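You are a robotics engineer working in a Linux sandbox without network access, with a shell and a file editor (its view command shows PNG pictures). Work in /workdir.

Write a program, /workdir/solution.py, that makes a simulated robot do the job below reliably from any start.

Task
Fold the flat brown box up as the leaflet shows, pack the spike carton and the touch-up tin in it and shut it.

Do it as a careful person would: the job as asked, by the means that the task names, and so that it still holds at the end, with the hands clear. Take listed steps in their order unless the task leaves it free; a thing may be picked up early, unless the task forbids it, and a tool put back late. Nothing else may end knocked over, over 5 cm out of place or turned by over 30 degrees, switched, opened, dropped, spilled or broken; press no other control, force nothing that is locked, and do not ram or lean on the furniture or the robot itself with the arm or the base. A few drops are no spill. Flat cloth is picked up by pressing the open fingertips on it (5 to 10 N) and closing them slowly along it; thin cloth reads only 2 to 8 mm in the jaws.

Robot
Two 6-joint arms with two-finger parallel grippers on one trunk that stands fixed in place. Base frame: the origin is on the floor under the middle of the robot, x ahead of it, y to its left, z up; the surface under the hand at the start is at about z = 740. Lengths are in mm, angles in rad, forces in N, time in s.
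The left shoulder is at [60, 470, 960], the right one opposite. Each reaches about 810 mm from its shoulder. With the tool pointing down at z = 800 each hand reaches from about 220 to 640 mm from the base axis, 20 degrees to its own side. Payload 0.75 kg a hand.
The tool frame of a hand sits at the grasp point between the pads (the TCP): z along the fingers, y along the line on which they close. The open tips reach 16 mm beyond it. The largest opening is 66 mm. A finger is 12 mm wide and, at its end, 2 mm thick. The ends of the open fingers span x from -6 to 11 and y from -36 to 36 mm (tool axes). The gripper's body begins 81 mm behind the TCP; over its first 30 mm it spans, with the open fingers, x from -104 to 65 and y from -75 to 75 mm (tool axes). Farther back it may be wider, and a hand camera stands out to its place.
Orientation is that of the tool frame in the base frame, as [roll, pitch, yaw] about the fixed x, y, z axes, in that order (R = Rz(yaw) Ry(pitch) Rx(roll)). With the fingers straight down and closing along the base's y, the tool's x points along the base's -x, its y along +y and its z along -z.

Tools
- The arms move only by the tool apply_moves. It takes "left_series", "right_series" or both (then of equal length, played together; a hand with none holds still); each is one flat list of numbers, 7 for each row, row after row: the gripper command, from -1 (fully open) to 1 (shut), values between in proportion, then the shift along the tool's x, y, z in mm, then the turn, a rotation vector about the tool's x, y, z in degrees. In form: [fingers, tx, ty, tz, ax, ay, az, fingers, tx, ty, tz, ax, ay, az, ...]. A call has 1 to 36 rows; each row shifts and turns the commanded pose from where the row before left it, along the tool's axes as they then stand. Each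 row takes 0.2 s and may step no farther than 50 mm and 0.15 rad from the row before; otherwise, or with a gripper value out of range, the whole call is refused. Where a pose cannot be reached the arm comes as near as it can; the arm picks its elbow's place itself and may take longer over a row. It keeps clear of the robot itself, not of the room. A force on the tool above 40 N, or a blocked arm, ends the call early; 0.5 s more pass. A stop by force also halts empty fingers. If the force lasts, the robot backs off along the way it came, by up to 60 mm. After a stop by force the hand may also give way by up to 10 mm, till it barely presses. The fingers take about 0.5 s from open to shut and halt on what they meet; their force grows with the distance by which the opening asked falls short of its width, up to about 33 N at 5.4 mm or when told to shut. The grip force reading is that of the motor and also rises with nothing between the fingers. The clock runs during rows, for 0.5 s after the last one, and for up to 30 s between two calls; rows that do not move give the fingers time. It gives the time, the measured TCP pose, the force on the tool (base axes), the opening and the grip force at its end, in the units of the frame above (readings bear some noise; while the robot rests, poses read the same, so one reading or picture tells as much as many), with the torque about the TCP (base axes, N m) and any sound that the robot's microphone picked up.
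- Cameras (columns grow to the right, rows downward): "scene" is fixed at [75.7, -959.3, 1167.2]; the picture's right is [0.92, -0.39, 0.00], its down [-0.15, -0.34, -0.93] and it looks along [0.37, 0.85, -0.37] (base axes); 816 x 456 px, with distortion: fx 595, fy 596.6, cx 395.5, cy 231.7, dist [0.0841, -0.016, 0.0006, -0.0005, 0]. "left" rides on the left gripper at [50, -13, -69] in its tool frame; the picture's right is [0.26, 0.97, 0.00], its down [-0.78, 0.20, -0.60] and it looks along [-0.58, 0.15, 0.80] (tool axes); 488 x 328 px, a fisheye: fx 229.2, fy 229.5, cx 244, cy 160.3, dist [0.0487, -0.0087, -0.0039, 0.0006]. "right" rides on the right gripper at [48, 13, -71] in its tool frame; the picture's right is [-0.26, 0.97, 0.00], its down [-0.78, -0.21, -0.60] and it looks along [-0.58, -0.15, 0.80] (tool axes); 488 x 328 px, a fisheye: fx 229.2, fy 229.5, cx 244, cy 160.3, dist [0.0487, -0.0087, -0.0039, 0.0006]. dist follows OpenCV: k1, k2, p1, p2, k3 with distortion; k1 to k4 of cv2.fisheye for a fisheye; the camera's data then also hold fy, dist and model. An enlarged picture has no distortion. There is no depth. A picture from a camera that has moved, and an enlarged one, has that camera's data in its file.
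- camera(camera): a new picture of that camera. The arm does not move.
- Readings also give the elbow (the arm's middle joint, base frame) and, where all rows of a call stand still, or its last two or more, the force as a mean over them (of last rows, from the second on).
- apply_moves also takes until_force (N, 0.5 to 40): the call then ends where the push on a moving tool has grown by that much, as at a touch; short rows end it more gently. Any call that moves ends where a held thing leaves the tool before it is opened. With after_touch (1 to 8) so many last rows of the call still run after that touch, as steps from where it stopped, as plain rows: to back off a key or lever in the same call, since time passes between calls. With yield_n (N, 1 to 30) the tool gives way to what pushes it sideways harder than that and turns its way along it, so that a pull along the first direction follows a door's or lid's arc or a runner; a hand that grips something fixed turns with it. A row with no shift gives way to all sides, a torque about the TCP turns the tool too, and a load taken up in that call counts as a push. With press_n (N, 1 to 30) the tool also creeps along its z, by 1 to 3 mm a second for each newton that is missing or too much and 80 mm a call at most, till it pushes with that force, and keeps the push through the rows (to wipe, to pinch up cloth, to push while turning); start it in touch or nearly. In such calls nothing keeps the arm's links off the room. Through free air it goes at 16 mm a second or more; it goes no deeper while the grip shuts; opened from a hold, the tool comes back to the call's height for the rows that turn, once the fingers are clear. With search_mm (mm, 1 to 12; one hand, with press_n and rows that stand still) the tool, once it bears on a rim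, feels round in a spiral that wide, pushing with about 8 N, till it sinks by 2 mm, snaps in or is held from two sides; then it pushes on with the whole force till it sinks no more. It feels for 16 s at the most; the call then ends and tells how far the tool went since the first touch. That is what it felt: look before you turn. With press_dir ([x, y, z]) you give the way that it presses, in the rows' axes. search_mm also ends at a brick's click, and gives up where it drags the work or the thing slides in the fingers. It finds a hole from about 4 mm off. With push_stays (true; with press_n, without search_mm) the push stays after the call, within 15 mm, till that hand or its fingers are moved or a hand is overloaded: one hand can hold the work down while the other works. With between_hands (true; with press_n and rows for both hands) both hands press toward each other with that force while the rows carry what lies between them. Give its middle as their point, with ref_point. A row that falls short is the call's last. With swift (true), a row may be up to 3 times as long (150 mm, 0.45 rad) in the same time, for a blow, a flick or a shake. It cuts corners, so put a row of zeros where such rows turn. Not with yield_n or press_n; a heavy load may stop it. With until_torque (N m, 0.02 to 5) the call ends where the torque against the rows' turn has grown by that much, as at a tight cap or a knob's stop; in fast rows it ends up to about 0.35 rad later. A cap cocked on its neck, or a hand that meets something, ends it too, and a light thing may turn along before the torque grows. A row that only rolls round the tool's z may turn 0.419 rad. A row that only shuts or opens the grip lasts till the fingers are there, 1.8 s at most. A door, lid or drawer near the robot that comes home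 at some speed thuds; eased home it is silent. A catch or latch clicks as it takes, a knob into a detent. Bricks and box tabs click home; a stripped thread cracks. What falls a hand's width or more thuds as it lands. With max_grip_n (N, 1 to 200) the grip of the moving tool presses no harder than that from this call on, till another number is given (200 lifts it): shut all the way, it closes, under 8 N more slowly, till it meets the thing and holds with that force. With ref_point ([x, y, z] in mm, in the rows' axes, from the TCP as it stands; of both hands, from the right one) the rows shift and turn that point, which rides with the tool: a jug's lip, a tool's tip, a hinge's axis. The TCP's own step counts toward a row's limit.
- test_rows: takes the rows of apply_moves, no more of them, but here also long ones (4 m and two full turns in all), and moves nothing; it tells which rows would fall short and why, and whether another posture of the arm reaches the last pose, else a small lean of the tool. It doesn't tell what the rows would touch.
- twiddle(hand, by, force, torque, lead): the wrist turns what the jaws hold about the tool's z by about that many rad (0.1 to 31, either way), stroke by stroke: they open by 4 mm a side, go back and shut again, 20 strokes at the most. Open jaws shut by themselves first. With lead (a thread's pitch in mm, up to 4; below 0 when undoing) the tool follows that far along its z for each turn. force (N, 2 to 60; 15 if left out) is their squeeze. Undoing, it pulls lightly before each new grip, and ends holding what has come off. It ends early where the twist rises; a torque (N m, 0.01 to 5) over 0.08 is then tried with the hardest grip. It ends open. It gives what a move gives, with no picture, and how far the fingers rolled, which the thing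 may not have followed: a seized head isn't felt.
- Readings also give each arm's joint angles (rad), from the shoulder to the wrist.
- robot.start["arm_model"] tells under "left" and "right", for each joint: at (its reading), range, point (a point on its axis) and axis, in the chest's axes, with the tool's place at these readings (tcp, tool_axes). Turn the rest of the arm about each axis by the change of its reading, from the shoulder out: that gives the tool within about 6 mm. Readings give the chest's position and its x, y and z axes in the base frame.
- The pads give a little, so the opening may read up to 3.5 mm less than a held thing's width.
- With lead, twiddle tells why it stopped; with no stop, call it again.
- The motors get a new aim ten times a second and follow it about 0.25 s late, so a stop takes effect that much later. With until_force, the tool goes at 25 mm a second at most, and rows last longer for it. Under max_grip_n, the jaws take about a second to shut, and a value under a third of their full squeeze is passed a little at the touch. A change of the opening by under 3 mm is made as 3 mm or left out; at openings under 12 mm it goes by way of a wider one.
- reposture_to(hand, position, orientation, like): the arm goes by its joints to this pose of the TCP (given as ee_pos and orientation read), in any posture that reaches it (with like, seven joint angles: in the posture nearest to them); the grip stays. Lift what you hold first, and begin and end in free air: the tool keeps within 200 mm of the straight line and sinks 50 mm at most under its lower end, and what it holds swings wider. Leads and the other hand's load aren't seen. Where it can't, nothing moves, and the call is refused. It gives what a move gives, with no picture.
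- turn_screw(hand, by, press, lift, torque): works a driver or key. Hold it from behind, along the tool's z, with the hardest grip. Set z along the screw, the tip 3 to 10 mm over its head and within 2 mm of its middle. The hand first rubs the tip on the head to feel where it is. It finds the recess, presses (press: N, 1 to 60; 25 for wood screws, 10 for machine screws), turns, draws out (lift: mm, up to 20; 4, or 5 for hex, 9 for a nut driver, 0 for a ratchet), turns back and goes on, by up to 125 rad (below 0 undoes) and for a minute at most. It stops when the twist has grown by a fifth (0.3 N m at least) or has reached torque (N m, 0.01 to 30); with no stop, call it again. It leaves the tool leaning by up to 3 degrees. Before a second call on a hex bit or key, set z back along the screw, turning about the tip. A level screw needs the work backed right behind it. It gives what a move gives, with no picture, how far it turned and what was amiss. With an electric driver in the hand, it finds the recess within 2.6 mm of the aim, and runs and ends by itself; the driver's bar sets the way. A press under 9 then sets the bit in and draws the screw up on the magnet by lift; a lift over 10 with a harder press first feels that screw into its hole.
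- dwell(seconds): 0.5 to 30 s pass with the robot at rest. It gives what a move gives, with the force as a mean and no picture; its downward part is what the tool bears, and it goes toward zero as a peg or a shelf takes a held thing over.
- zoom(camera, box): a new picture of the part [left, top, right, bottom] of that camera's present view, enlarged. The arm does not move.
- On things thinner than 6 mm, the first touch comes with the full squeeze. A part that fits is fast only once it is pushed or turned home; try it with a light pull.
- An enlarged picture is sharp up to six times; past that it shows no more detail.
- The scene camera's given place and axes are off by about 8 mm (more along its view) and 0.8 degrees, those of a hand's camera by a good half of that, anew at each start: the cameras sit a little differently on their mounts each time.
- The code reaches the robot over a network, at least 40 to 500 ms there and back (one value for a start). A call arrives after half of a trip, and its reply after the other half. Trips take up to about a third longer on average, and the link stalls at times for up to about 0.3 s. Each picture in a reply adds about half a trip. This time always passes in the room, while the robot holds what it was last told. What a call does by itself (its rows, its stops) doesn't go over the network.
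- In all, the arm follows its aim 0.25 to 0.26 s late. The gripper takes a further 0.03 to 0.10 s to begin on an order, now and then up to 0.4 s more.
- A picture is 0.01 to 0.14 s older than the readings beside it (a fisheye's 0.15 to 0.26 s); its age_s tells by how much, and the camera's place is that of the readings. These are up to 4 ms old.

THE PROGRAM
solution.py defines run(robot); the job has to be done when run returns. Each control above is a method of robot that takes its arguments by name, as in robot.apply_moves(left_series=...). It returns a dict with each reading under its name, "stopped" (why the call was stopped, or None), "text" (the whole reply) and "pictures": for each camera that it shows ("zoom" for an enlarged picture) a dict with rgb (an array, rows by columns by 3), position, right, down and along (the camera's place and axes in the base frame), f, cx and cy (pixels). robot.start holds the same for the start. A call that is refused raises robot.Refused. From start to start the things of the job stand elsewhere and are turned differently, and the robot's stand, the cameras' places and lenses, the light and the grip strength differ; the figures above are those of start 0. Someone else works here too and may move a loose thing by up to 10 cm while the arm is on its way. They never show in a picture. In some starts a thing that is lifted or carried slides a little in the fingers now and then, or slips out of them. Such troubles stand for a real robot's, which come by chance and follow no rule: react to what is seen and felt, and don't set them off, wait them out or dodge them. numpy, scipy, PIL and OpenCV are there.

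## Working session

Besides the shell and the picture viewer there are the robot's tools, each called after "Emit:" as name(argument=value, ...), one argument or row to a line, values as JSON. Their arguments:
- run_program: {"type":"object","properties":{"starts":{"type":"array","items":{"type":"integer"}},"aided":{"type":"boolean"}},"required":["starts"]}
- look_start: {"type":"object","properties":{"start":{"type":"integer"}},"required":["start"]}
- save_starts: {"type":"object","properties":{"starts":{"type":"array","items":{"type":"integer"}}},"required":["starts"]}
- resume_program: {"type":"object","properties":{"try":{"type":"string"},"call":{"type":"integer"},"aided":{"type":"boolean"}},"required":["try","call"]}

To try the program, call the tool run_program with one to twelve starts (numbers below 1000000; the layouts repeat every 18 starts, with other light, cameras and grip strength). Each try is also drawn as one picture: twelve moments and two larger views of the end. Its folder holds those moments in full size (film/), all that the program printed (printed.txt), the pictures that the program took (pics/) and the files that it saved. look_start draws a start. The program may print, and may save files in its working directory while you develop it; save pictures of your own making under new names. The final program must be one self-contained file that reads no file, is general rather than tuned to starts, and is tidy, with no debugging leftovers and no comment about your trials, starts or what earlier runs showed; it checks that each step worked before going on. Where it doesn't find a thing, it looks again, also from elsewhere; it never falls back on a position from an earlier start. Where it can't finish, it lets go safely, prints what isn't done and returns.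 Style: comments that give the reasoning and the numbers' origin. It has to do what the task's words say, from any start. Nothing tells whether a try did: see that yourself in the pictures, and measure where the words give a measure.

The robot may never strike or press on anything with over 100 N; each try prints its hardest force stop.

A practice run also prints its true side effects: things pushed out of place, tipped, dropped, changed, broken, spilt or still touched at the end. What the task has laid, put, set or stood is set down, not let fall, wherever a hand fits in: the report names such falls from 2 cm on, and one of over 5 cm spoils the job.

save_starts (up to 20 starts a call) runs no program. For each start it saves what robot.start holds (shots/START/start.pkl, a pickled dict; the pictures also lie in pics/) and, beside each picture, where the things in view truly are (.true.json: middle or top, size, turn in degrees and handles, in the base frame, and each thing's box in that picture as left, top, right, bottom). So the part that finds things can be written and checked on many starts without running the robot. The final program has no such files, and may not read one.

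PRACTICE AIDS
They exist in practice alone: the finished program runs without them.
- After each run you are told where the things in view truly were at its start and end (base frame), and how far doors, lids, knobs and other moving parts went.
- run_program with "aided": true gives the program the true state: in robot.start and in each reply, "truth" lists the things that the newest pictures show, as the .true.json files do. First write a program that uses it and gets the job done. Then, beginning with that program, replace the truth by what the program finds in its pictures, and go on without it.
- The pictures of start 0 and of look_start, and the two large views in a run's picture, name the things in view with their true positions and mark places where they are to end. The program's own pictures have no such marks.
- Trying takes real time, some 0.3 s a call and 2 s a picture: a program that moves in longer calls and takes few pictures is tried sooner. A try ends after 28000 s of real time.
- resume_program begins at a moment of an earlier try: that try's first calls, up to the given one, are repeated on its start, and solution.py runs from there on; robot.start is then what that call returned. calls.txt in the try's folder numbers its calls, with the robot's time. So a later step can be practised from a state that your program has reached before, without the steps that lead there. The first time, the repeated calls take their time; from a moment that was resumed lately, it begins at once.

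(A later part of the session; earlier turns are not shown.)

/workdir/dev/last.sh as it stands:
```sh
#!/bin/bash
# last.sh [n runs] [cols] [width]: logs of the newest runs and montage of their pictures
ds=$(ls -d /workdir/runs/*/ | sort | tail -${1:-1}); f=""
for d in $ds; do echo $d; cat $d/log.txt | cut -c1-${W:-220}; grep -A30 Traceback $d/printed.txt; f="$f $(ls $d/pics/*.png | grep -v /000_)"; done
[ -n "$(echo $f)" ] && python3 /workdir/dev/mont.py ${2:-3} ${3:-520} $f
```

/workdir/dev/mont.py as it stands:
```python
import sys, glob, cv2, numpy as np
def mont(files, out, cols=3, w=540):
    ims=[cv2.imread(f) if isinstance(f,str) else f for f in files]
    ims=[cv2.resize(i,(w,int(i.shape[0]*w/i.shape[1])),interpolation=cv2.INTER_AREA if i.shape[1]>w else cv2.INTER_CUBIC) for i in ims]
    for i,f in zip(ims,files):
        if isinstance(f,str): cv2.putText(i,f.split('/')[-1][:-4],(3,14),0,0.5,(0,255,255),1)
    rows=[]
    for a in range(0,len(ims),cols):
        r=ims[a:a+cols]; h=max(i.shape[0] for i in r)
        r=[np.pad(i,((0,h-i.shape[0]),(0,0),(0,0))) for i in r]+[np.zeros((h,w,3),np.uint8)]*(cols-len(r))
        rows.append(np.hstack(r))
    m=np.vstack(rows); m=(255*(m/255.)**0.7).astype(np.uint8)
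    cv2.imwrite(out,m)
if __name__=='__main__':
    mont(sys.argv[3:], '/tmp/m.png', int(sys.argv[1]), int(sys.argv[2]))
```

```bash
cd /workdir; dev/last.sh 1 2>&1 | grep -v '^ *File\|^ *\^\|^ *~\|Traceback'
```

```text
/workdir/runs/032_start3/
== fold sideR margin 17 right (-36, 0, 1)
edge #8 L p(-15,36,10) e(-3,5,5) F(-1,2,24) R p(105,39,6) e(-3,10,-1) F(15,8,10) box(445,5,741) y-164 t0 
push #9 L p(-14,36,10) e(-3,5,5) F(-7,-3,26) R p(104,39,6) e(-2,10,-1) F(27,8,8) box(445,5,741) y-164 t0 
lifted #10 R p(82,39,51) e(-9,9,9) F(15,4,9) box(447,6,741) y-164 t0 RS=57 
set #12 R p(123,28,12) e(1,-2,-1) F(4,4,3) box(447,6,741) y-164 t0 RS=28 
over #14 R p(49,30,35) e(-2,0,1) F(1,-3,7) box(446,6,741) y-164 t0 RBE=-4 RFE=-4 RS=136 
rest #15 box(446,6,741) y-164 t0 RBE=-1 RFE=-1 RS=77 
== slide (370,-125) margin 34 {'left': -110, 'right': 110}
slid #23 box(349,-117,742) y-174 t0 RBE=-1 RFE=-1 RS=76 
== fold sideL margin 18 right (36, 24, -1)
edge #31 L p(4,18,9) e(-6,4,4) F(4,-11,28) R p(-108,29,7) e(-4,0,0) F(-14,-1,5) box(352,-124,741) y-174 t0 RBE=-1 RFE=-1 RS=76 
push #32 L p(4,18,9) e(-6,4,4) F(11,-6,32) R p(-105,29,7) e(-3,0,0) F(-20,0,-3) box(352,-124,741) y-174 t0 RBE=-1 RFE=-1 RS=76 
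lifted #33 R p(-86,30,48) e(-1,0,6) F(-16,0,4) box(352,-124,741) y-174 t0 LS=52 RBE=-1 RFE=-1 RS=76 
set #35 R p(-113,26,15) e(1,-3,2) F(-2,-1,2) box(353,-124,741) y-174 t0 LS=23 RBE=-1 RFE=-1 RS=76 
over #37 R p(-42,26,36) e(3,-3,2) F(1,3,8) box(353,-124,741) y-174 t0 LBE=-8 LFE=-8 LS=139 RBE=-1 RFE=-1 RS=76 
rest #38 box(353,-124,741) y-174 t0 LFE=-1 LS=79 RBE=-1 RFE=-1 RS=76 
saved s1 at call 38
== ear bearR margin 19 right
grip 3.2 #44 L p(-10,-44,9) e(-3,4,4) F(2,0,21) R p(95,127,29) e(-8,1,4) F(-1,4,12) box(368,-110,741) y-175 t0 LFE=-1 LS=78 RBE=-5 RFE=-1 RS=82 
over #45 R p(58,41,32) e(-5,-15,7) F(-3,-8,5) box(352,-121,741) y-175 t0 LFE=-1 LS=78 RBE=138 RFE=-1 RS=82 
rest #46 box(352,-122,741) y-175 t0 LFE=-1 LS=78 RBE=77 RFE=-1 RS=77 
== ear bearL margin 26 right
grip 2.0 #52 L p(29,-51,5) e(0,2,0) F(0,2,19) R p(-85,121,20) e(-1,2,-5) F(-7,-4,-2) box(355,-115,742) y-175 t0 LBE=2 LFE=-1 LS=88 RBE=74 RFE=-1 RS=76 
over #53 R p(-60,48,23) e(8,-5,-2) F(5,2,-2) box(351,-118,741) y-178 t0 LBE=136 LFE=-1 LS=83 RBE=74 RFE=-1 RS=76 
rest #54 box(354,-117,741) y-176 t0 LBE=76 LFE=-1 LS=79 RBE=74 RFE=-1 RS=76 
== ear fearR margin 10 left
grip 2.0 #60 L p(88,-106,24) e(2,0,-1) F(3,-10,0) R p(-27,46,2) e(1,0,-3) F(3,0,20) box(351,-111,741) y-176 t0 LBE=69 LFE=-1 LS=78 RBE=74 RFE=5 RS=87 
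over #61 L p(72,-53,25) e(8,-2,0) F(8,-18,7) box(353,-116,741) y-176 t0 LBE=69 LFE=-1 LS=78 RBE=74 RFE=139 RS=84 
rest #62 box(353,-116,741) y-176 t0 LBE=69 LFE=-1 LS=78 RBE=74 RFE=78 RS=77 
== slide (372,-3) margin 34 {'left': -110, 'right': 170}
slid #70 box(369,-9,742) y-180 t0 LBE=69 LFE=-1 LS=78 RBE=74 RFE=78 RS=77 WT=1 
== ear fearL margin 20 left
grip 2.0 #76 L p(-87,-108,18) e(1,-2,-7) F(-10,10,0) R p(3,56,3) e(0,-4,-2) F(1,1,18) box(371,-4,742) y-179 t0 LBE=69 LFE=-4 LS=90 RBE=74 RFE=78 RS=77 
over #77 L p(-63,-54,20) e(-1,-6,-5) F(7,-10,1) box(372,-5,741) y-180 t0 LBE=69 LFE=136 LS=86 RBE=74 RFE=78 RS=77 
rest #78 box(372,-5,741) y-180 t0 LBE=69 LFE=76 LS=79 RBE=74 RFE=78 RS=77 
saved s2 at call 79
== front margin 14 left (-18, 0, 1)
edge #87 L p(16,-158,8) e(4,-2,2) F(6,-10,9) R p(-17,8,-1) e(-4,-5,-6) F(1,1,20) box(371,-6,741) y-179 t0 LBE=69 LFE=76 LS=79 RBE=74 RFE=78 RS=77 
push #88 L p(15,-158,8) e(3,-3,1) F(7,-19,13) R p(-17,7,-1) e(-4,-5,-6) F(2,7,21) box(371,-6,741) y-179 t0 LBE=69 LFE=76 LS=79 RBE=74 RFE=78 RS=77 
lifted #89 L p(24,-100,92) e(11,13,5) F(2,-2,-1) box(371,-6,741) y-179 t0 IW=3 LBE=69 LFE=76 LS=79 RBE=74 RFE=78 RS=77 WT=12 
set #90 L p(15,-168,17) e(2,-1,0) F(2,-2,2) box(371,-6,741) y-179 t0 IW=3 LBE=69 LFE=76 LS=79 RBE=74 RFE=78 RS=77 WT=12 
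up #91 L p(9,-80,82) e(-6,-5,1) F(1,-8,3) box(371,-6,741) y-180 t0 FW=40 IW=17 LBE=69 LFE=76 LS=79 RBE=74 RFE=78 RS=77 WT=49 
saved s3 at call 91
over #92 L p(12,-69,67) e(-3,-4,11) F(8,-15,22) box(371,-6,741) y-180 t0 FW=55 IW=2 LBE=69 LFE=80 LS=77 RBE=74 RFE=82 RS=76 WT=89 
fork #94 L p(13,-91,50) e(-2,-2,1) F(-6,3,0) box(371,-6,741) y-180 t0 FW=22 IW=10 LBE=69 LFE=76 LS=79 RBE=74 RFE=78 RS=77 WT=90 
upright #95 L p(13,-73,54) e(-2,-6,7) F(9,-16,18) box(371,-6,741) y-180 t0 FW=44 IW=8 LBE=69 LFE=114 LS=84 RBE=74 RFE=114 RS=83 WT=109 
   !! 97 ['stopped in row 5 (left hand): the force on the tool passed its limit at 40 N (the readings are from after the stop); the commanded pose is now the measured one']
TROUBLE stopped in row 5 (left hand): the force on the tool passed its limit at 40 N (the readings are from after the stop); the commanded pose is now the measured one
```

```bash
cd /workdir; ls dev runs
```

```text
dev:
arms.py
base.py
dry.py
e1.py
e10.py
e11.py
e12.py
e13.py
e14.py
e15.py
e16.py
e17.py
e18.py
e19.py
e2.py
e20.py
e3.py
e4.py
e5.py
e6.py
e7.py
e8.py
e9.py
geo.py
job.py
last.sh
lib.py
mk.sh
mont.py
plan.py
rec.py
s1.pkl

runs:
002_start1
003_start3
004_start7
005_start3
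006_start4
007_start4
008_start3
009_start3
010_start3
011_start3
012_start10
013_start3
014_start3
015_start3
016_start3
017_start3
018_start3
019_start3
020_start10
020_start3
021_start3
022_start10
023_start3
024_start3
024_start4
025_start3
026_start3
027_start3
028_start3
029_start3
030_start3
031_start3
032_start3
```

```bash
cd /workdir/dev; cat base.py arms.py geo.py
```

```text
import numpy as np, cv2, time, pickle
from scipy.spatial.transform import Rotation as Rot
from scipy.spatial.distance import cdist
np.set_printoptions(precision=1, suppress=True, linewidth=200)
TABLE = 740.0
TIP = 16.0
def unit(v):
    v = np.asarray(v, float); return v / np.linalg.norm(v)
def rot(axis, deg):
    return Rot.from_rotvec(unit(axis) * np.radians(deg)).as_matrix()
def pose(R, p):
    T = np.eye(4); T[:3, :3] = R; T[:3, 3] = p; return T
def inv(T):
    return pose(T[:3, :3].T, -T[:3, :3].T @ T[:3, 3])
def xf(T, p):
    return np.asarray(p, float) @ T[:3, :3].T + T[:3, 3]
def frame(z, y):
    z = unit(z); y = np.asarray(y, float); y = unit(y - z * (y @ z))
    return np.column_stack([np.cross(y, z), y, z])
def rotvec(R):
    return Rot.from_matrix(R).as_rotvec()
def angle(R):
    return np.degrees(np.linalg.norm(rotvec(R)))
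SH = {'left': np.array([60., 470, 960]), 'right': np.array([60., -470, 960])}
UP, FORE, HAND = 305.9, 300.0, 200.0
def ik(side, T):
    """joint angles (waist azimuth, elbow stretch 0..1, forearm roll, wrist pitch, wrist roll) in deg"""
    R = T[:3, :3]; w = T[:3, 3] - HAND * R[:, 2] - SH[side]
    az = np.arctan2(w[1], w[0]); r = np.hypot(w[0], w[1]); d = np.hypot(r, w[2])
    c = np.clip((d * d + FORE**2 - UP**2) / (2 * d * FORE), -1, 1)
    el = np.arctan2(w[2], r) - np.arccos(c)
    fx = np.array([np.cos(el) * np.cos(az), np.cos(el) * np.sin(az), np.sin(el)])
    fy = np.array([-np.sin(az), np.cos(az), 0]); fz = np.cross(fx, fy)
    z = R[:, 2]
    pitch = np.arccos(np.clip(z @ fx, -1, 1)); roll = np.arctan2(z @ fy, -z @ fz)
    ax = np.cos(roll) * fy + np.sin(roll) * fz
    y = R[:, 1]
    spin = np.arctan2(np.cross(ax, y) @ z, ax @ y)
    return np.array([np.degrees(az), d, np.degrees(roll), np.degrees(pitch), np.degrees(spin)])
def fk(side, q):
    """q (deg): azimuth, upper arm elevation, elbow bend, forearm roll, wrist pitch, wrist roll"""
    az, up, bend, roll, pitch, spin = np.radians(q)
    d = lambda e: np.array([np.cos(e) * np.cos(az), np.cos(e) * np.sin(az), np.sin(e)])
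    fx = d(up - bend); fy = np.array([-np.sin(az), np.cos(az), 0]); fz = np.cross(fx, fy)
    ax = np.cos(roll) * fy + np.sin(roll) * fz
    z = np.cos(pitch) * fx + np.sin(pitch) * np.cross(ax, fx)
    y = np.cos(spin) * ax + np.sin(spin) * np.cross(z, ax)
    return pose(np.column_stack([np.cross(y, z), y, z]), SH[side] + UP * d(up) + FORE * fx + HAND * z)
def joints(side, T):
    az, d, roll, pitch, spin = ik(side, T)
    w = T[:3, 3] - HAND * T[:3, 2] - SH[side]
    up = np.arctan2(w[2], np.hypot(w[0], w[1])) + np.arccos(np.clip((d * d + UP**2 - FORE**2) / (2 * d * UP), -1, 1))
    bend = np.pi - np.arccos(np.clip((UP**2 + FORE**2 - d * d) / (2 * UP * FORE), -1, 1))
    return np.array([az, np.degrees(up), np.degrees(bend), roll, pitch, spin])
def jac(side, q, tip=0.0):
    """6x6: mm and rad of the tool per rad of each joint"""
    T = fk(side, q); J = np.zeros((6, 6))
    for i in range(6):
        U = fk(side, q + 0.01 * np.eye(6)[i])
        J[:, i] = np.r_[xf(U, [0, 0, tip]) - xf(T, [0, 0, tip]), rotvec(U[:3, :3] @ T[:3, :3].T)] / np.radians(0.01)
    return J
SIDES = ('left', 'right')
LOG = open('log.txt', 'w')
REC = []
def log(*a):
    print(*a, file=LOG, flush=True)
def between(A, B, s):
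    R = A[:3, :3] @ Rot.from_rotvec(s * rotvec(A[:3, :3].T @ B[:3, :3])).as_matrix()
    return pose(R, A[:3, 3] + s * (B[:3, 3] - A[:3, 3]))
DEAD = np.array([0.15, 0.8, 0.4, 0.2, 0.3, 0.15])
STIFF = np.array([60., 290, 300, 24, 140, 12])
class Arms:
    def __init__(s, robot, state=None):
        s.robot = robot; s.r = robot.start; s.T = {}
        s.take(robot.start)
        s.cmd = {h: s.at(h) for h in SIDES}; s.grip = {h: -1.0 for h in SIDES}; s.n = 0
        s.load = {h: np.zeros(3) for h in SIDES}; s.aim = dict(s.cmd); s.fr = {h: np.zeros(6) for h in SIDES}
        s.scene = robot.start.get('pictures', {}).get('scene')
        if state: s.__dict__.update(pickle.load(open(state, 'rb')))
    def take(s, r):
        if 'left_ee_pos' in r: s.r = r
        for t in r.get('truth') or []: s.T[t['name'].replace('flat brown box ', '')] = t
    def at(s, h):
        return pose(Rot.from_euler('xyz', s.r[h + '_orientation']).as_matrix(), s.r[h + '_ee_pos'])
    def force(s, h): return np.array(s.r[h + '_ft_force'])
    def box(s):
        b = s.T['flat brown box']
        return pose(rot([0, 0, 1], b['yaw']), [b['centre'][0], b['centre'][1], TABLE])
    def angles(s):
        b = s.T['flat brown box']
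        out = 'box%s y%d t%d ' % (I(b['centre']), b['yaw'], b['tilt'])
        for n, t in sorted(s.T.items()):
            if 'now' in t and abs(t['now']) > 0.7: out += ''.join(w[0] for w in n.split()).upper() + '=%.0f ' % t['now']
        return out
    def go(s, left=None, right=None, step=30.0, turn=7.0, hold=0, learn=(), swing=False, push={}, **kw):
        """each hand: a pose, or a list of poses / (pose, grip) / grip; k-th entries are reached together"""
        way = {}
        for h, w in (('left', left), ('right', right)):
            if w is not None: way[h] = w if isinstance(w, list) else [w]
        K = max(len(w) for w in way.values())
        rows = {h: [] for h in way}; cur = {h: s.aim[h] for h in way}; g = dict(s.grip)
        for k in range(K):
            tgt = {}; n = 1
            for h, w in way.items():
                e = w[k] if k < len(w) else cur[h]
                if isinstance(e, tuple): e, g[h] = e
                elif np.isscalar(e): g[h] = e; e = cur[h]
                tgt[h] = e
                n = max(n, int(np.ceil(np.linalg.norm(e[:3, 3] - cur[h][:3, 3]) / step - 1e-6)), int(np.ceil(angle(cur[h][:3, :3].T @ e[:3, :3]) / turn - 1e-6)))
            if swing:
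                Q = {h: (joints(h, cur[h]), joints(h, tgt[h])) for h in way}
                at = lambda h, t: fk(h, Q[h][0] + t * (Q[h][1] - Q[h][0]))
                for h in way:
                    Ts = [at(h, t) for t in np.linspace(0, 1, 11)]
                    for a, b in zip(Ts, Ts[1:]):
                        n = max(n, int(np.ceil(10 * max(np.linalg.norm(a[:3, 3] - b[:3, 3]) / step, angle(a[:3, :3].T @ b[:3, :3]) / turn))))
            for h in way:
                rows[h] += [(at(h, (i + 1) / n) if swing else between(cur[h], tgt[h], (i + 1) / n), g[h]) for i in range(n)]
                cur[h] = tgt[h]
        for h in way: rows[h] += [rows[h][-1]] * hold
        N = len(next(iter(rows.values())))
        want = {h: np.array(push.get(h, s.load[h]), float) for h in way}
        cmds = []; last = dict(s.cmd)
        for k in range(N):
            now = {}
            for h in way:
                T = rows[h][k][0]; q = joints(h, T)
                if 'press_n' not in kw: s.fr[h] = np.clip(s.fr[h] + (q - joints(h, s.aim[h])) / 0.3, -1, 1)
                s.aim[h] = T
                s.load[h] = s.load[h] + (want[h] - s.load[h]) / max(N - hold - k, 1)
                now[h] = fk(h, q + DEAD * s.fr[h] + np.degrees(jac(h, q, TIP)[:3].T @ s.load[h] / 1000 / STIFF))
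            n = max(int(max(np.linalg.norm(now[h][:3, 3] - last[h][:3, 3]) / 46, angle(last[h][:3, :3].T @ now[h][:3, :3]) / 8.2)) + 1 for h in way)
            cmds += [{h: (between(last[h], now[h], (i + 1) / n), rows[h][k][1]) for h in way} for i in range(n)]; last = now
        for a in range(0, len(cmds), 36):
            args = {h + '_series': [] for h in way}
            for row in cmds[a:a + 36]:
                for h, (T, gr) in row.items():
                    D = inv(s.cmd[h]) @ T; s.cmd[h] = T; s.grip[h] = gr
                    args[h + '_series'] += [float(gr), *D[:3, 3].tolist(), *np.degrees(rotvec(D[:3, :3])).tolist()]
            r = s.robot.apply_moves(**args, **kw); s.take(r); s.n += 1
            extra = [l for l in r['text'].split('\n') if l and not l.startswith(('t:', 'left_', 'right_', 'chest', 'left joints', 'right joints', 'stops so far'))]
            REC.append((s.n, dict(s.cmd), dict(s.aim), {k: v for k, v in r.items() if k != 'pictures'})); pickle.dump(REC, open('rec.pkl', 'wb'))
            if extra: log('   !!', s.n, extra)
            if r['stopped'] or 'out of reach' in r['text']:
                for h in way: s.aim[h] = s.cmd[h] = s.at(h); s.fr[h] = np.zeros(6); s.load[h] = np.zeros(3)
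                if not r['stopped']: raise RuntimeError('reach')
                return r['stopped']
        for h in (way if learn is True else learn):
            s.cmd[h] = moved(s.cmd[h], s.at(h)[:3, 3] - s.aim[h][:3, 3])
    def rep(s, tag='', hands=SIDES):
        o = '%s #%d ' % (tag, s.n)
        for h in hands:
            B = s.box(); R = B[:3, :3].T
            o += '%s p%s e%s F%s ' % (h[0].upper(), I(xf(inv(B) @ s.at(h), [0, 0, TIP])), I(R @ (xf(s.at(h), [0, 0, TIP]) - xf(s.aim[h], [0, 0, TIP]))), I(R @ s.force(h)))
        log(o + s.angles())
    def pic(s, cam, box=None):
        r = s.robot.camera(camera=cam) if box is None else s.robot.zoom(camera=cam, box=[int(v) for v in box])
        s.take(r); s.n += 1
        return r['pictures'][cam if box is None else 'zoom']
    def save(s, name):
        pickle.dump({k: getattr(s, k) for k in 'load cmd aim fr grip n scene T'.split()}, open(name + '.pkl', 'wb')); log('saved', name, 'at call', s.n)
def project(c, P):
    P = np.atleast_2d(P) - c['position']
    x, y, z = P @ c['right'], P @ c['down'], P @ c['along']
    f, fy = c['f'], c.get('fy', c['f']); k = c.get('dist')
    if c.get('model') == 'fisheye':
        r = np.hypot(x, y) + 1e-9; t = np.arctan2(r, z)
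        d = t * (1 + k[0] * t**2 + k[1] * t**4 + k[2] * t**6 + k[3] * t**8) / r
        return np.stack([c['cx'] + f * x * d, c['cy'] + fy * y * d], -1)
    x, y = x / z, y / z
    if k is not None:
        r2 = x * x + y * y; d = 1 + k[0] * r2 + k[1] * r2**2 + k[4] * r2**3
        x, y = x * d + 2 * k[2] * x * y + k[3] * (r2 + 2 * x * x), y * d + k[2] * (r2 + 2 * y * y) + 2 * k[3] * x * y
    return np.stack([c['cx'] + f * x, c['cy'] + fy * y], -1)
def tip_pose(p, z, y):
    R = frame(z, y); return pose(R, np.asarray(p, float) - TIP * R[:, 2])
def moved(T, d):
    T = T.copy(); T[:3, 3] += d; return T
def I(v): return '(' + ','.join('%d' % round(x) for x in v) + ')'
def lean(d, deg): return np.r_[unit(d) * np.sin(np.radians(deg)), -np.cos(np.radians(deg))]
def look(A, p, w=150):
    c = A.scene
    u, v = project(c, p)[0]; h = w * 0.56
    u = np.clip(u, w, 816 - w); v = np.clip(v, h, 456 - h)
    return A.pic('scene', [u - w, v - h, u + w, v + h])
# panel: parent, point on the hinge, outward direction when flat, outline (flat blank, mm)
def mirrored(P): return [(-x, y) for x, y in P][::-1]
def both(P): return P + mirrored(P)
PANELS = {'floor': (None, (0, 0), (0, 1), both([(86.5, -81.5), (86.5, 81.5)])),
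          'front': ('floor', (0, -81.5), (0, -1), both([(86.5, -134.6), (86.5, -81.5)])),
          'top': ('front', (0, -134.6), (0, -1), both([(81.5, -141.5), (81.5, -134.6)])),
          'inner': ('top', (0, -141.5), (0, -1), both([(79.5, -189), (81.5, -141.5)])),
          'back': ('floor', (0, 81.5), (0, 1), both([(86.5, 81.5), (86.5, 134.6)])),
          'lid': ('back', (0, 134.6), (0, 1), both([(82.5, 134.6), (82.5, 287.5)])),
          'flap': ('lid', (0, 287.5), (0, 1), both([(78, 287.5), (66, 333.5)]))}
for s_, n_ in ((1, 'R'), (-1, 'L')):
    m_ = (lambda P: P) if s_ > 0 else mirrored
    PANELS['side' + n_] = ('floor', (86.5 * s_, 0), (s_, 0), m_([(86.5, -78.3), (139.5, -78.3), (139.5, 78.3), (86.5, 78.3)]))
    PANELS['fear' + n_] = ('side' + n_, (113 * s_, -78.3), (0, -1), m_([(89, -136.5), (127, -136.5), (137, -118), (137, -78.3), (89, -78.3)]))
    PANELS['bear' + n_] = ('side' + n_, (113 * s_, 78.3), (0, 1), m_([(89, 78.3), (137, 78.3), (137, 118), (127, 136.5), (89, 136.5)]))
    PANELS['wing' + n_] = ('lid', (82 * s_, 227), (s_, 0), m_([(82, 141), (92, 142), (104, 151), (114, 163), (128.5, 190), (128.5, 264), (82, 281)]))
TRUE = {'front': 'front wall', 'top': 'wall top', 'inner': 'inner wall', 'back': 'back wall', 'lid': 'lid', 'flap': 'lid flap',
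        'sideR': 'right side', 'sideL': 'left side', 'fearR': 'right front ear', 'fearL': 'left front ear',
        'bearR': 'right back ear', 'bearL': 'left back ear', 'wingR': 'right lid wing', 'wingL': 'left lid wing'}
MID = 1.5
def placed(ang):
    """box-frame transform of each panel's flat coordinates for the given fold angles"""
    out = {'floor': np.eye(4)}
    for n, (par, h, d, _) in PANELS.items():
        if par:
            R = rot([d[1], -d[0], 0], ang.get(n, 0)); h = np.array([*h, MID])
            out[n] = out[par] @ pose(R, h - R @ h)
    return out
def fill(P, step):
    P = np.array(P, float); pts = []
    for a, b in zip(P, np.roll(P, -1, 0)):
        pts += list(np.linspace(a, b, int(np.linalg.norm(b - a) / step) + 2)[:-1])
    lo, hi = P.min(0), P.max(0)
    for x in np.arange(lo[0] + step, hi[0] - step / 2, step):
        for y in np.arange(lo[1] + step, hi[1] - step / 2, step):
            if cv2.pointPolygonTest(P.astype(np.float32), (x, y), False) > 0: pts.append((x, y))
    return np.c_[np.array(pts), np.full(len(pts), MID)]
CLOUD = {n: fill(p[3], 12) for n, p in PANELS.items()}
def card(B, ang, skip=()):
    Ts = placed(ang); P = np.vstack([xf(Ts[n], CLOUD[n]) for n in PANELS if n not in skip])
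    return xf(B, P[P[:, 2] > 6])
def balls(w):
    """the hand as spheres (x, y, z, radius; tool frame) at opening w: fingers first, then the body"""
    f = [(2, 2, 12, 5), (2, 4, 2, 7), (1, 8, -12, 10), (7, 13, -32, 12), (-7, 13, -32, 12), (14, 15, -55, 14), (-14, 15, -55, 14), (16, 18, -75, 16), (-16, 18, -75, 16)]
    f = [(x, s * (y + w / 2), z, r) for s in (1, -1) for x, y, z, r in f]
    b = [(x, y, -97, 18) for x in (-12, 12) for y in (-58, -30, 0, 30, 58)]
    b += [(56, 0, -74, 24), (40, 0, -100, 22), (-80, 0, -112, 30), (-50, 0, -115, 28), (0, 0, -130, 44), (0, 0, -165, 42), (0, 0, -200, 44)]
    return np.array(f + b, float)
NF = 18
def body(h, T, w):
    S = balls(w); P = xf(T, S[:, :3]); q = joints(h, T)
    az, e = np.radians([q[0], q[1] - q[2]]); fx = np.array([np.cos(e) * np.cos(az), np.cos(e) * np.sin(az), np.sin(e)])
    return np.r_[np.c_[P, S[:, 3]], [[*(P[-1] - k * fx), 36] for k in (50, 100, 150, 200)]]
def gap(S, U):
    return (cdist(S[:, :3], U[:, :3]) - S[:, 3:] - U[:, 3]).min()
def ease(h, T):
    """how far (about mm) the pose is from the arm's limits"""
    az, d, roll, pitch, spin = ik(h, T)
    return min(595 - d, 6 * (joints(h, T)[1] - 11), d - 180, 2 * (pitch - 18), 2 * (120 - pitch), 2 * (110 - abs(roll)), 2 * (165 - abs(spin)))
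def room(S):
    """clearance of the hand's body from the table, the robot's base plate and the leaflet"""
    b = S[NF:]
    plate = np.hypot(np.maximum(S[:, 0] - 177, 0), np.maximum(S[:, 2] - 835, 0)) - S[:, 3]
    return min((b[:, 2] - b[:, 3] - TABLE).min(), plate.min(), (650 + 0.3 * (S[:, 2] - TABLE) - S[:, 0] - S[:, 3]).min())
def finger(p, z, out, flip, w=66):
    """pose with the tip of the finger on the side `out` at p"""
    R = frame(z, flip * np.asarray(out, float))
    return pose(R, np.asarray(p, float) - TIP * R[:, 2] - flip * w / 2 * R[:, 1] - 2 * R[:, 0])
OTHER = {'left': 'right', 'right': 'left'}
def true_angles(A):
    return {n: A.T[t]['now'] for n, t in TRUE.items() if t in A.T and 'now' in A.T[t]}
```

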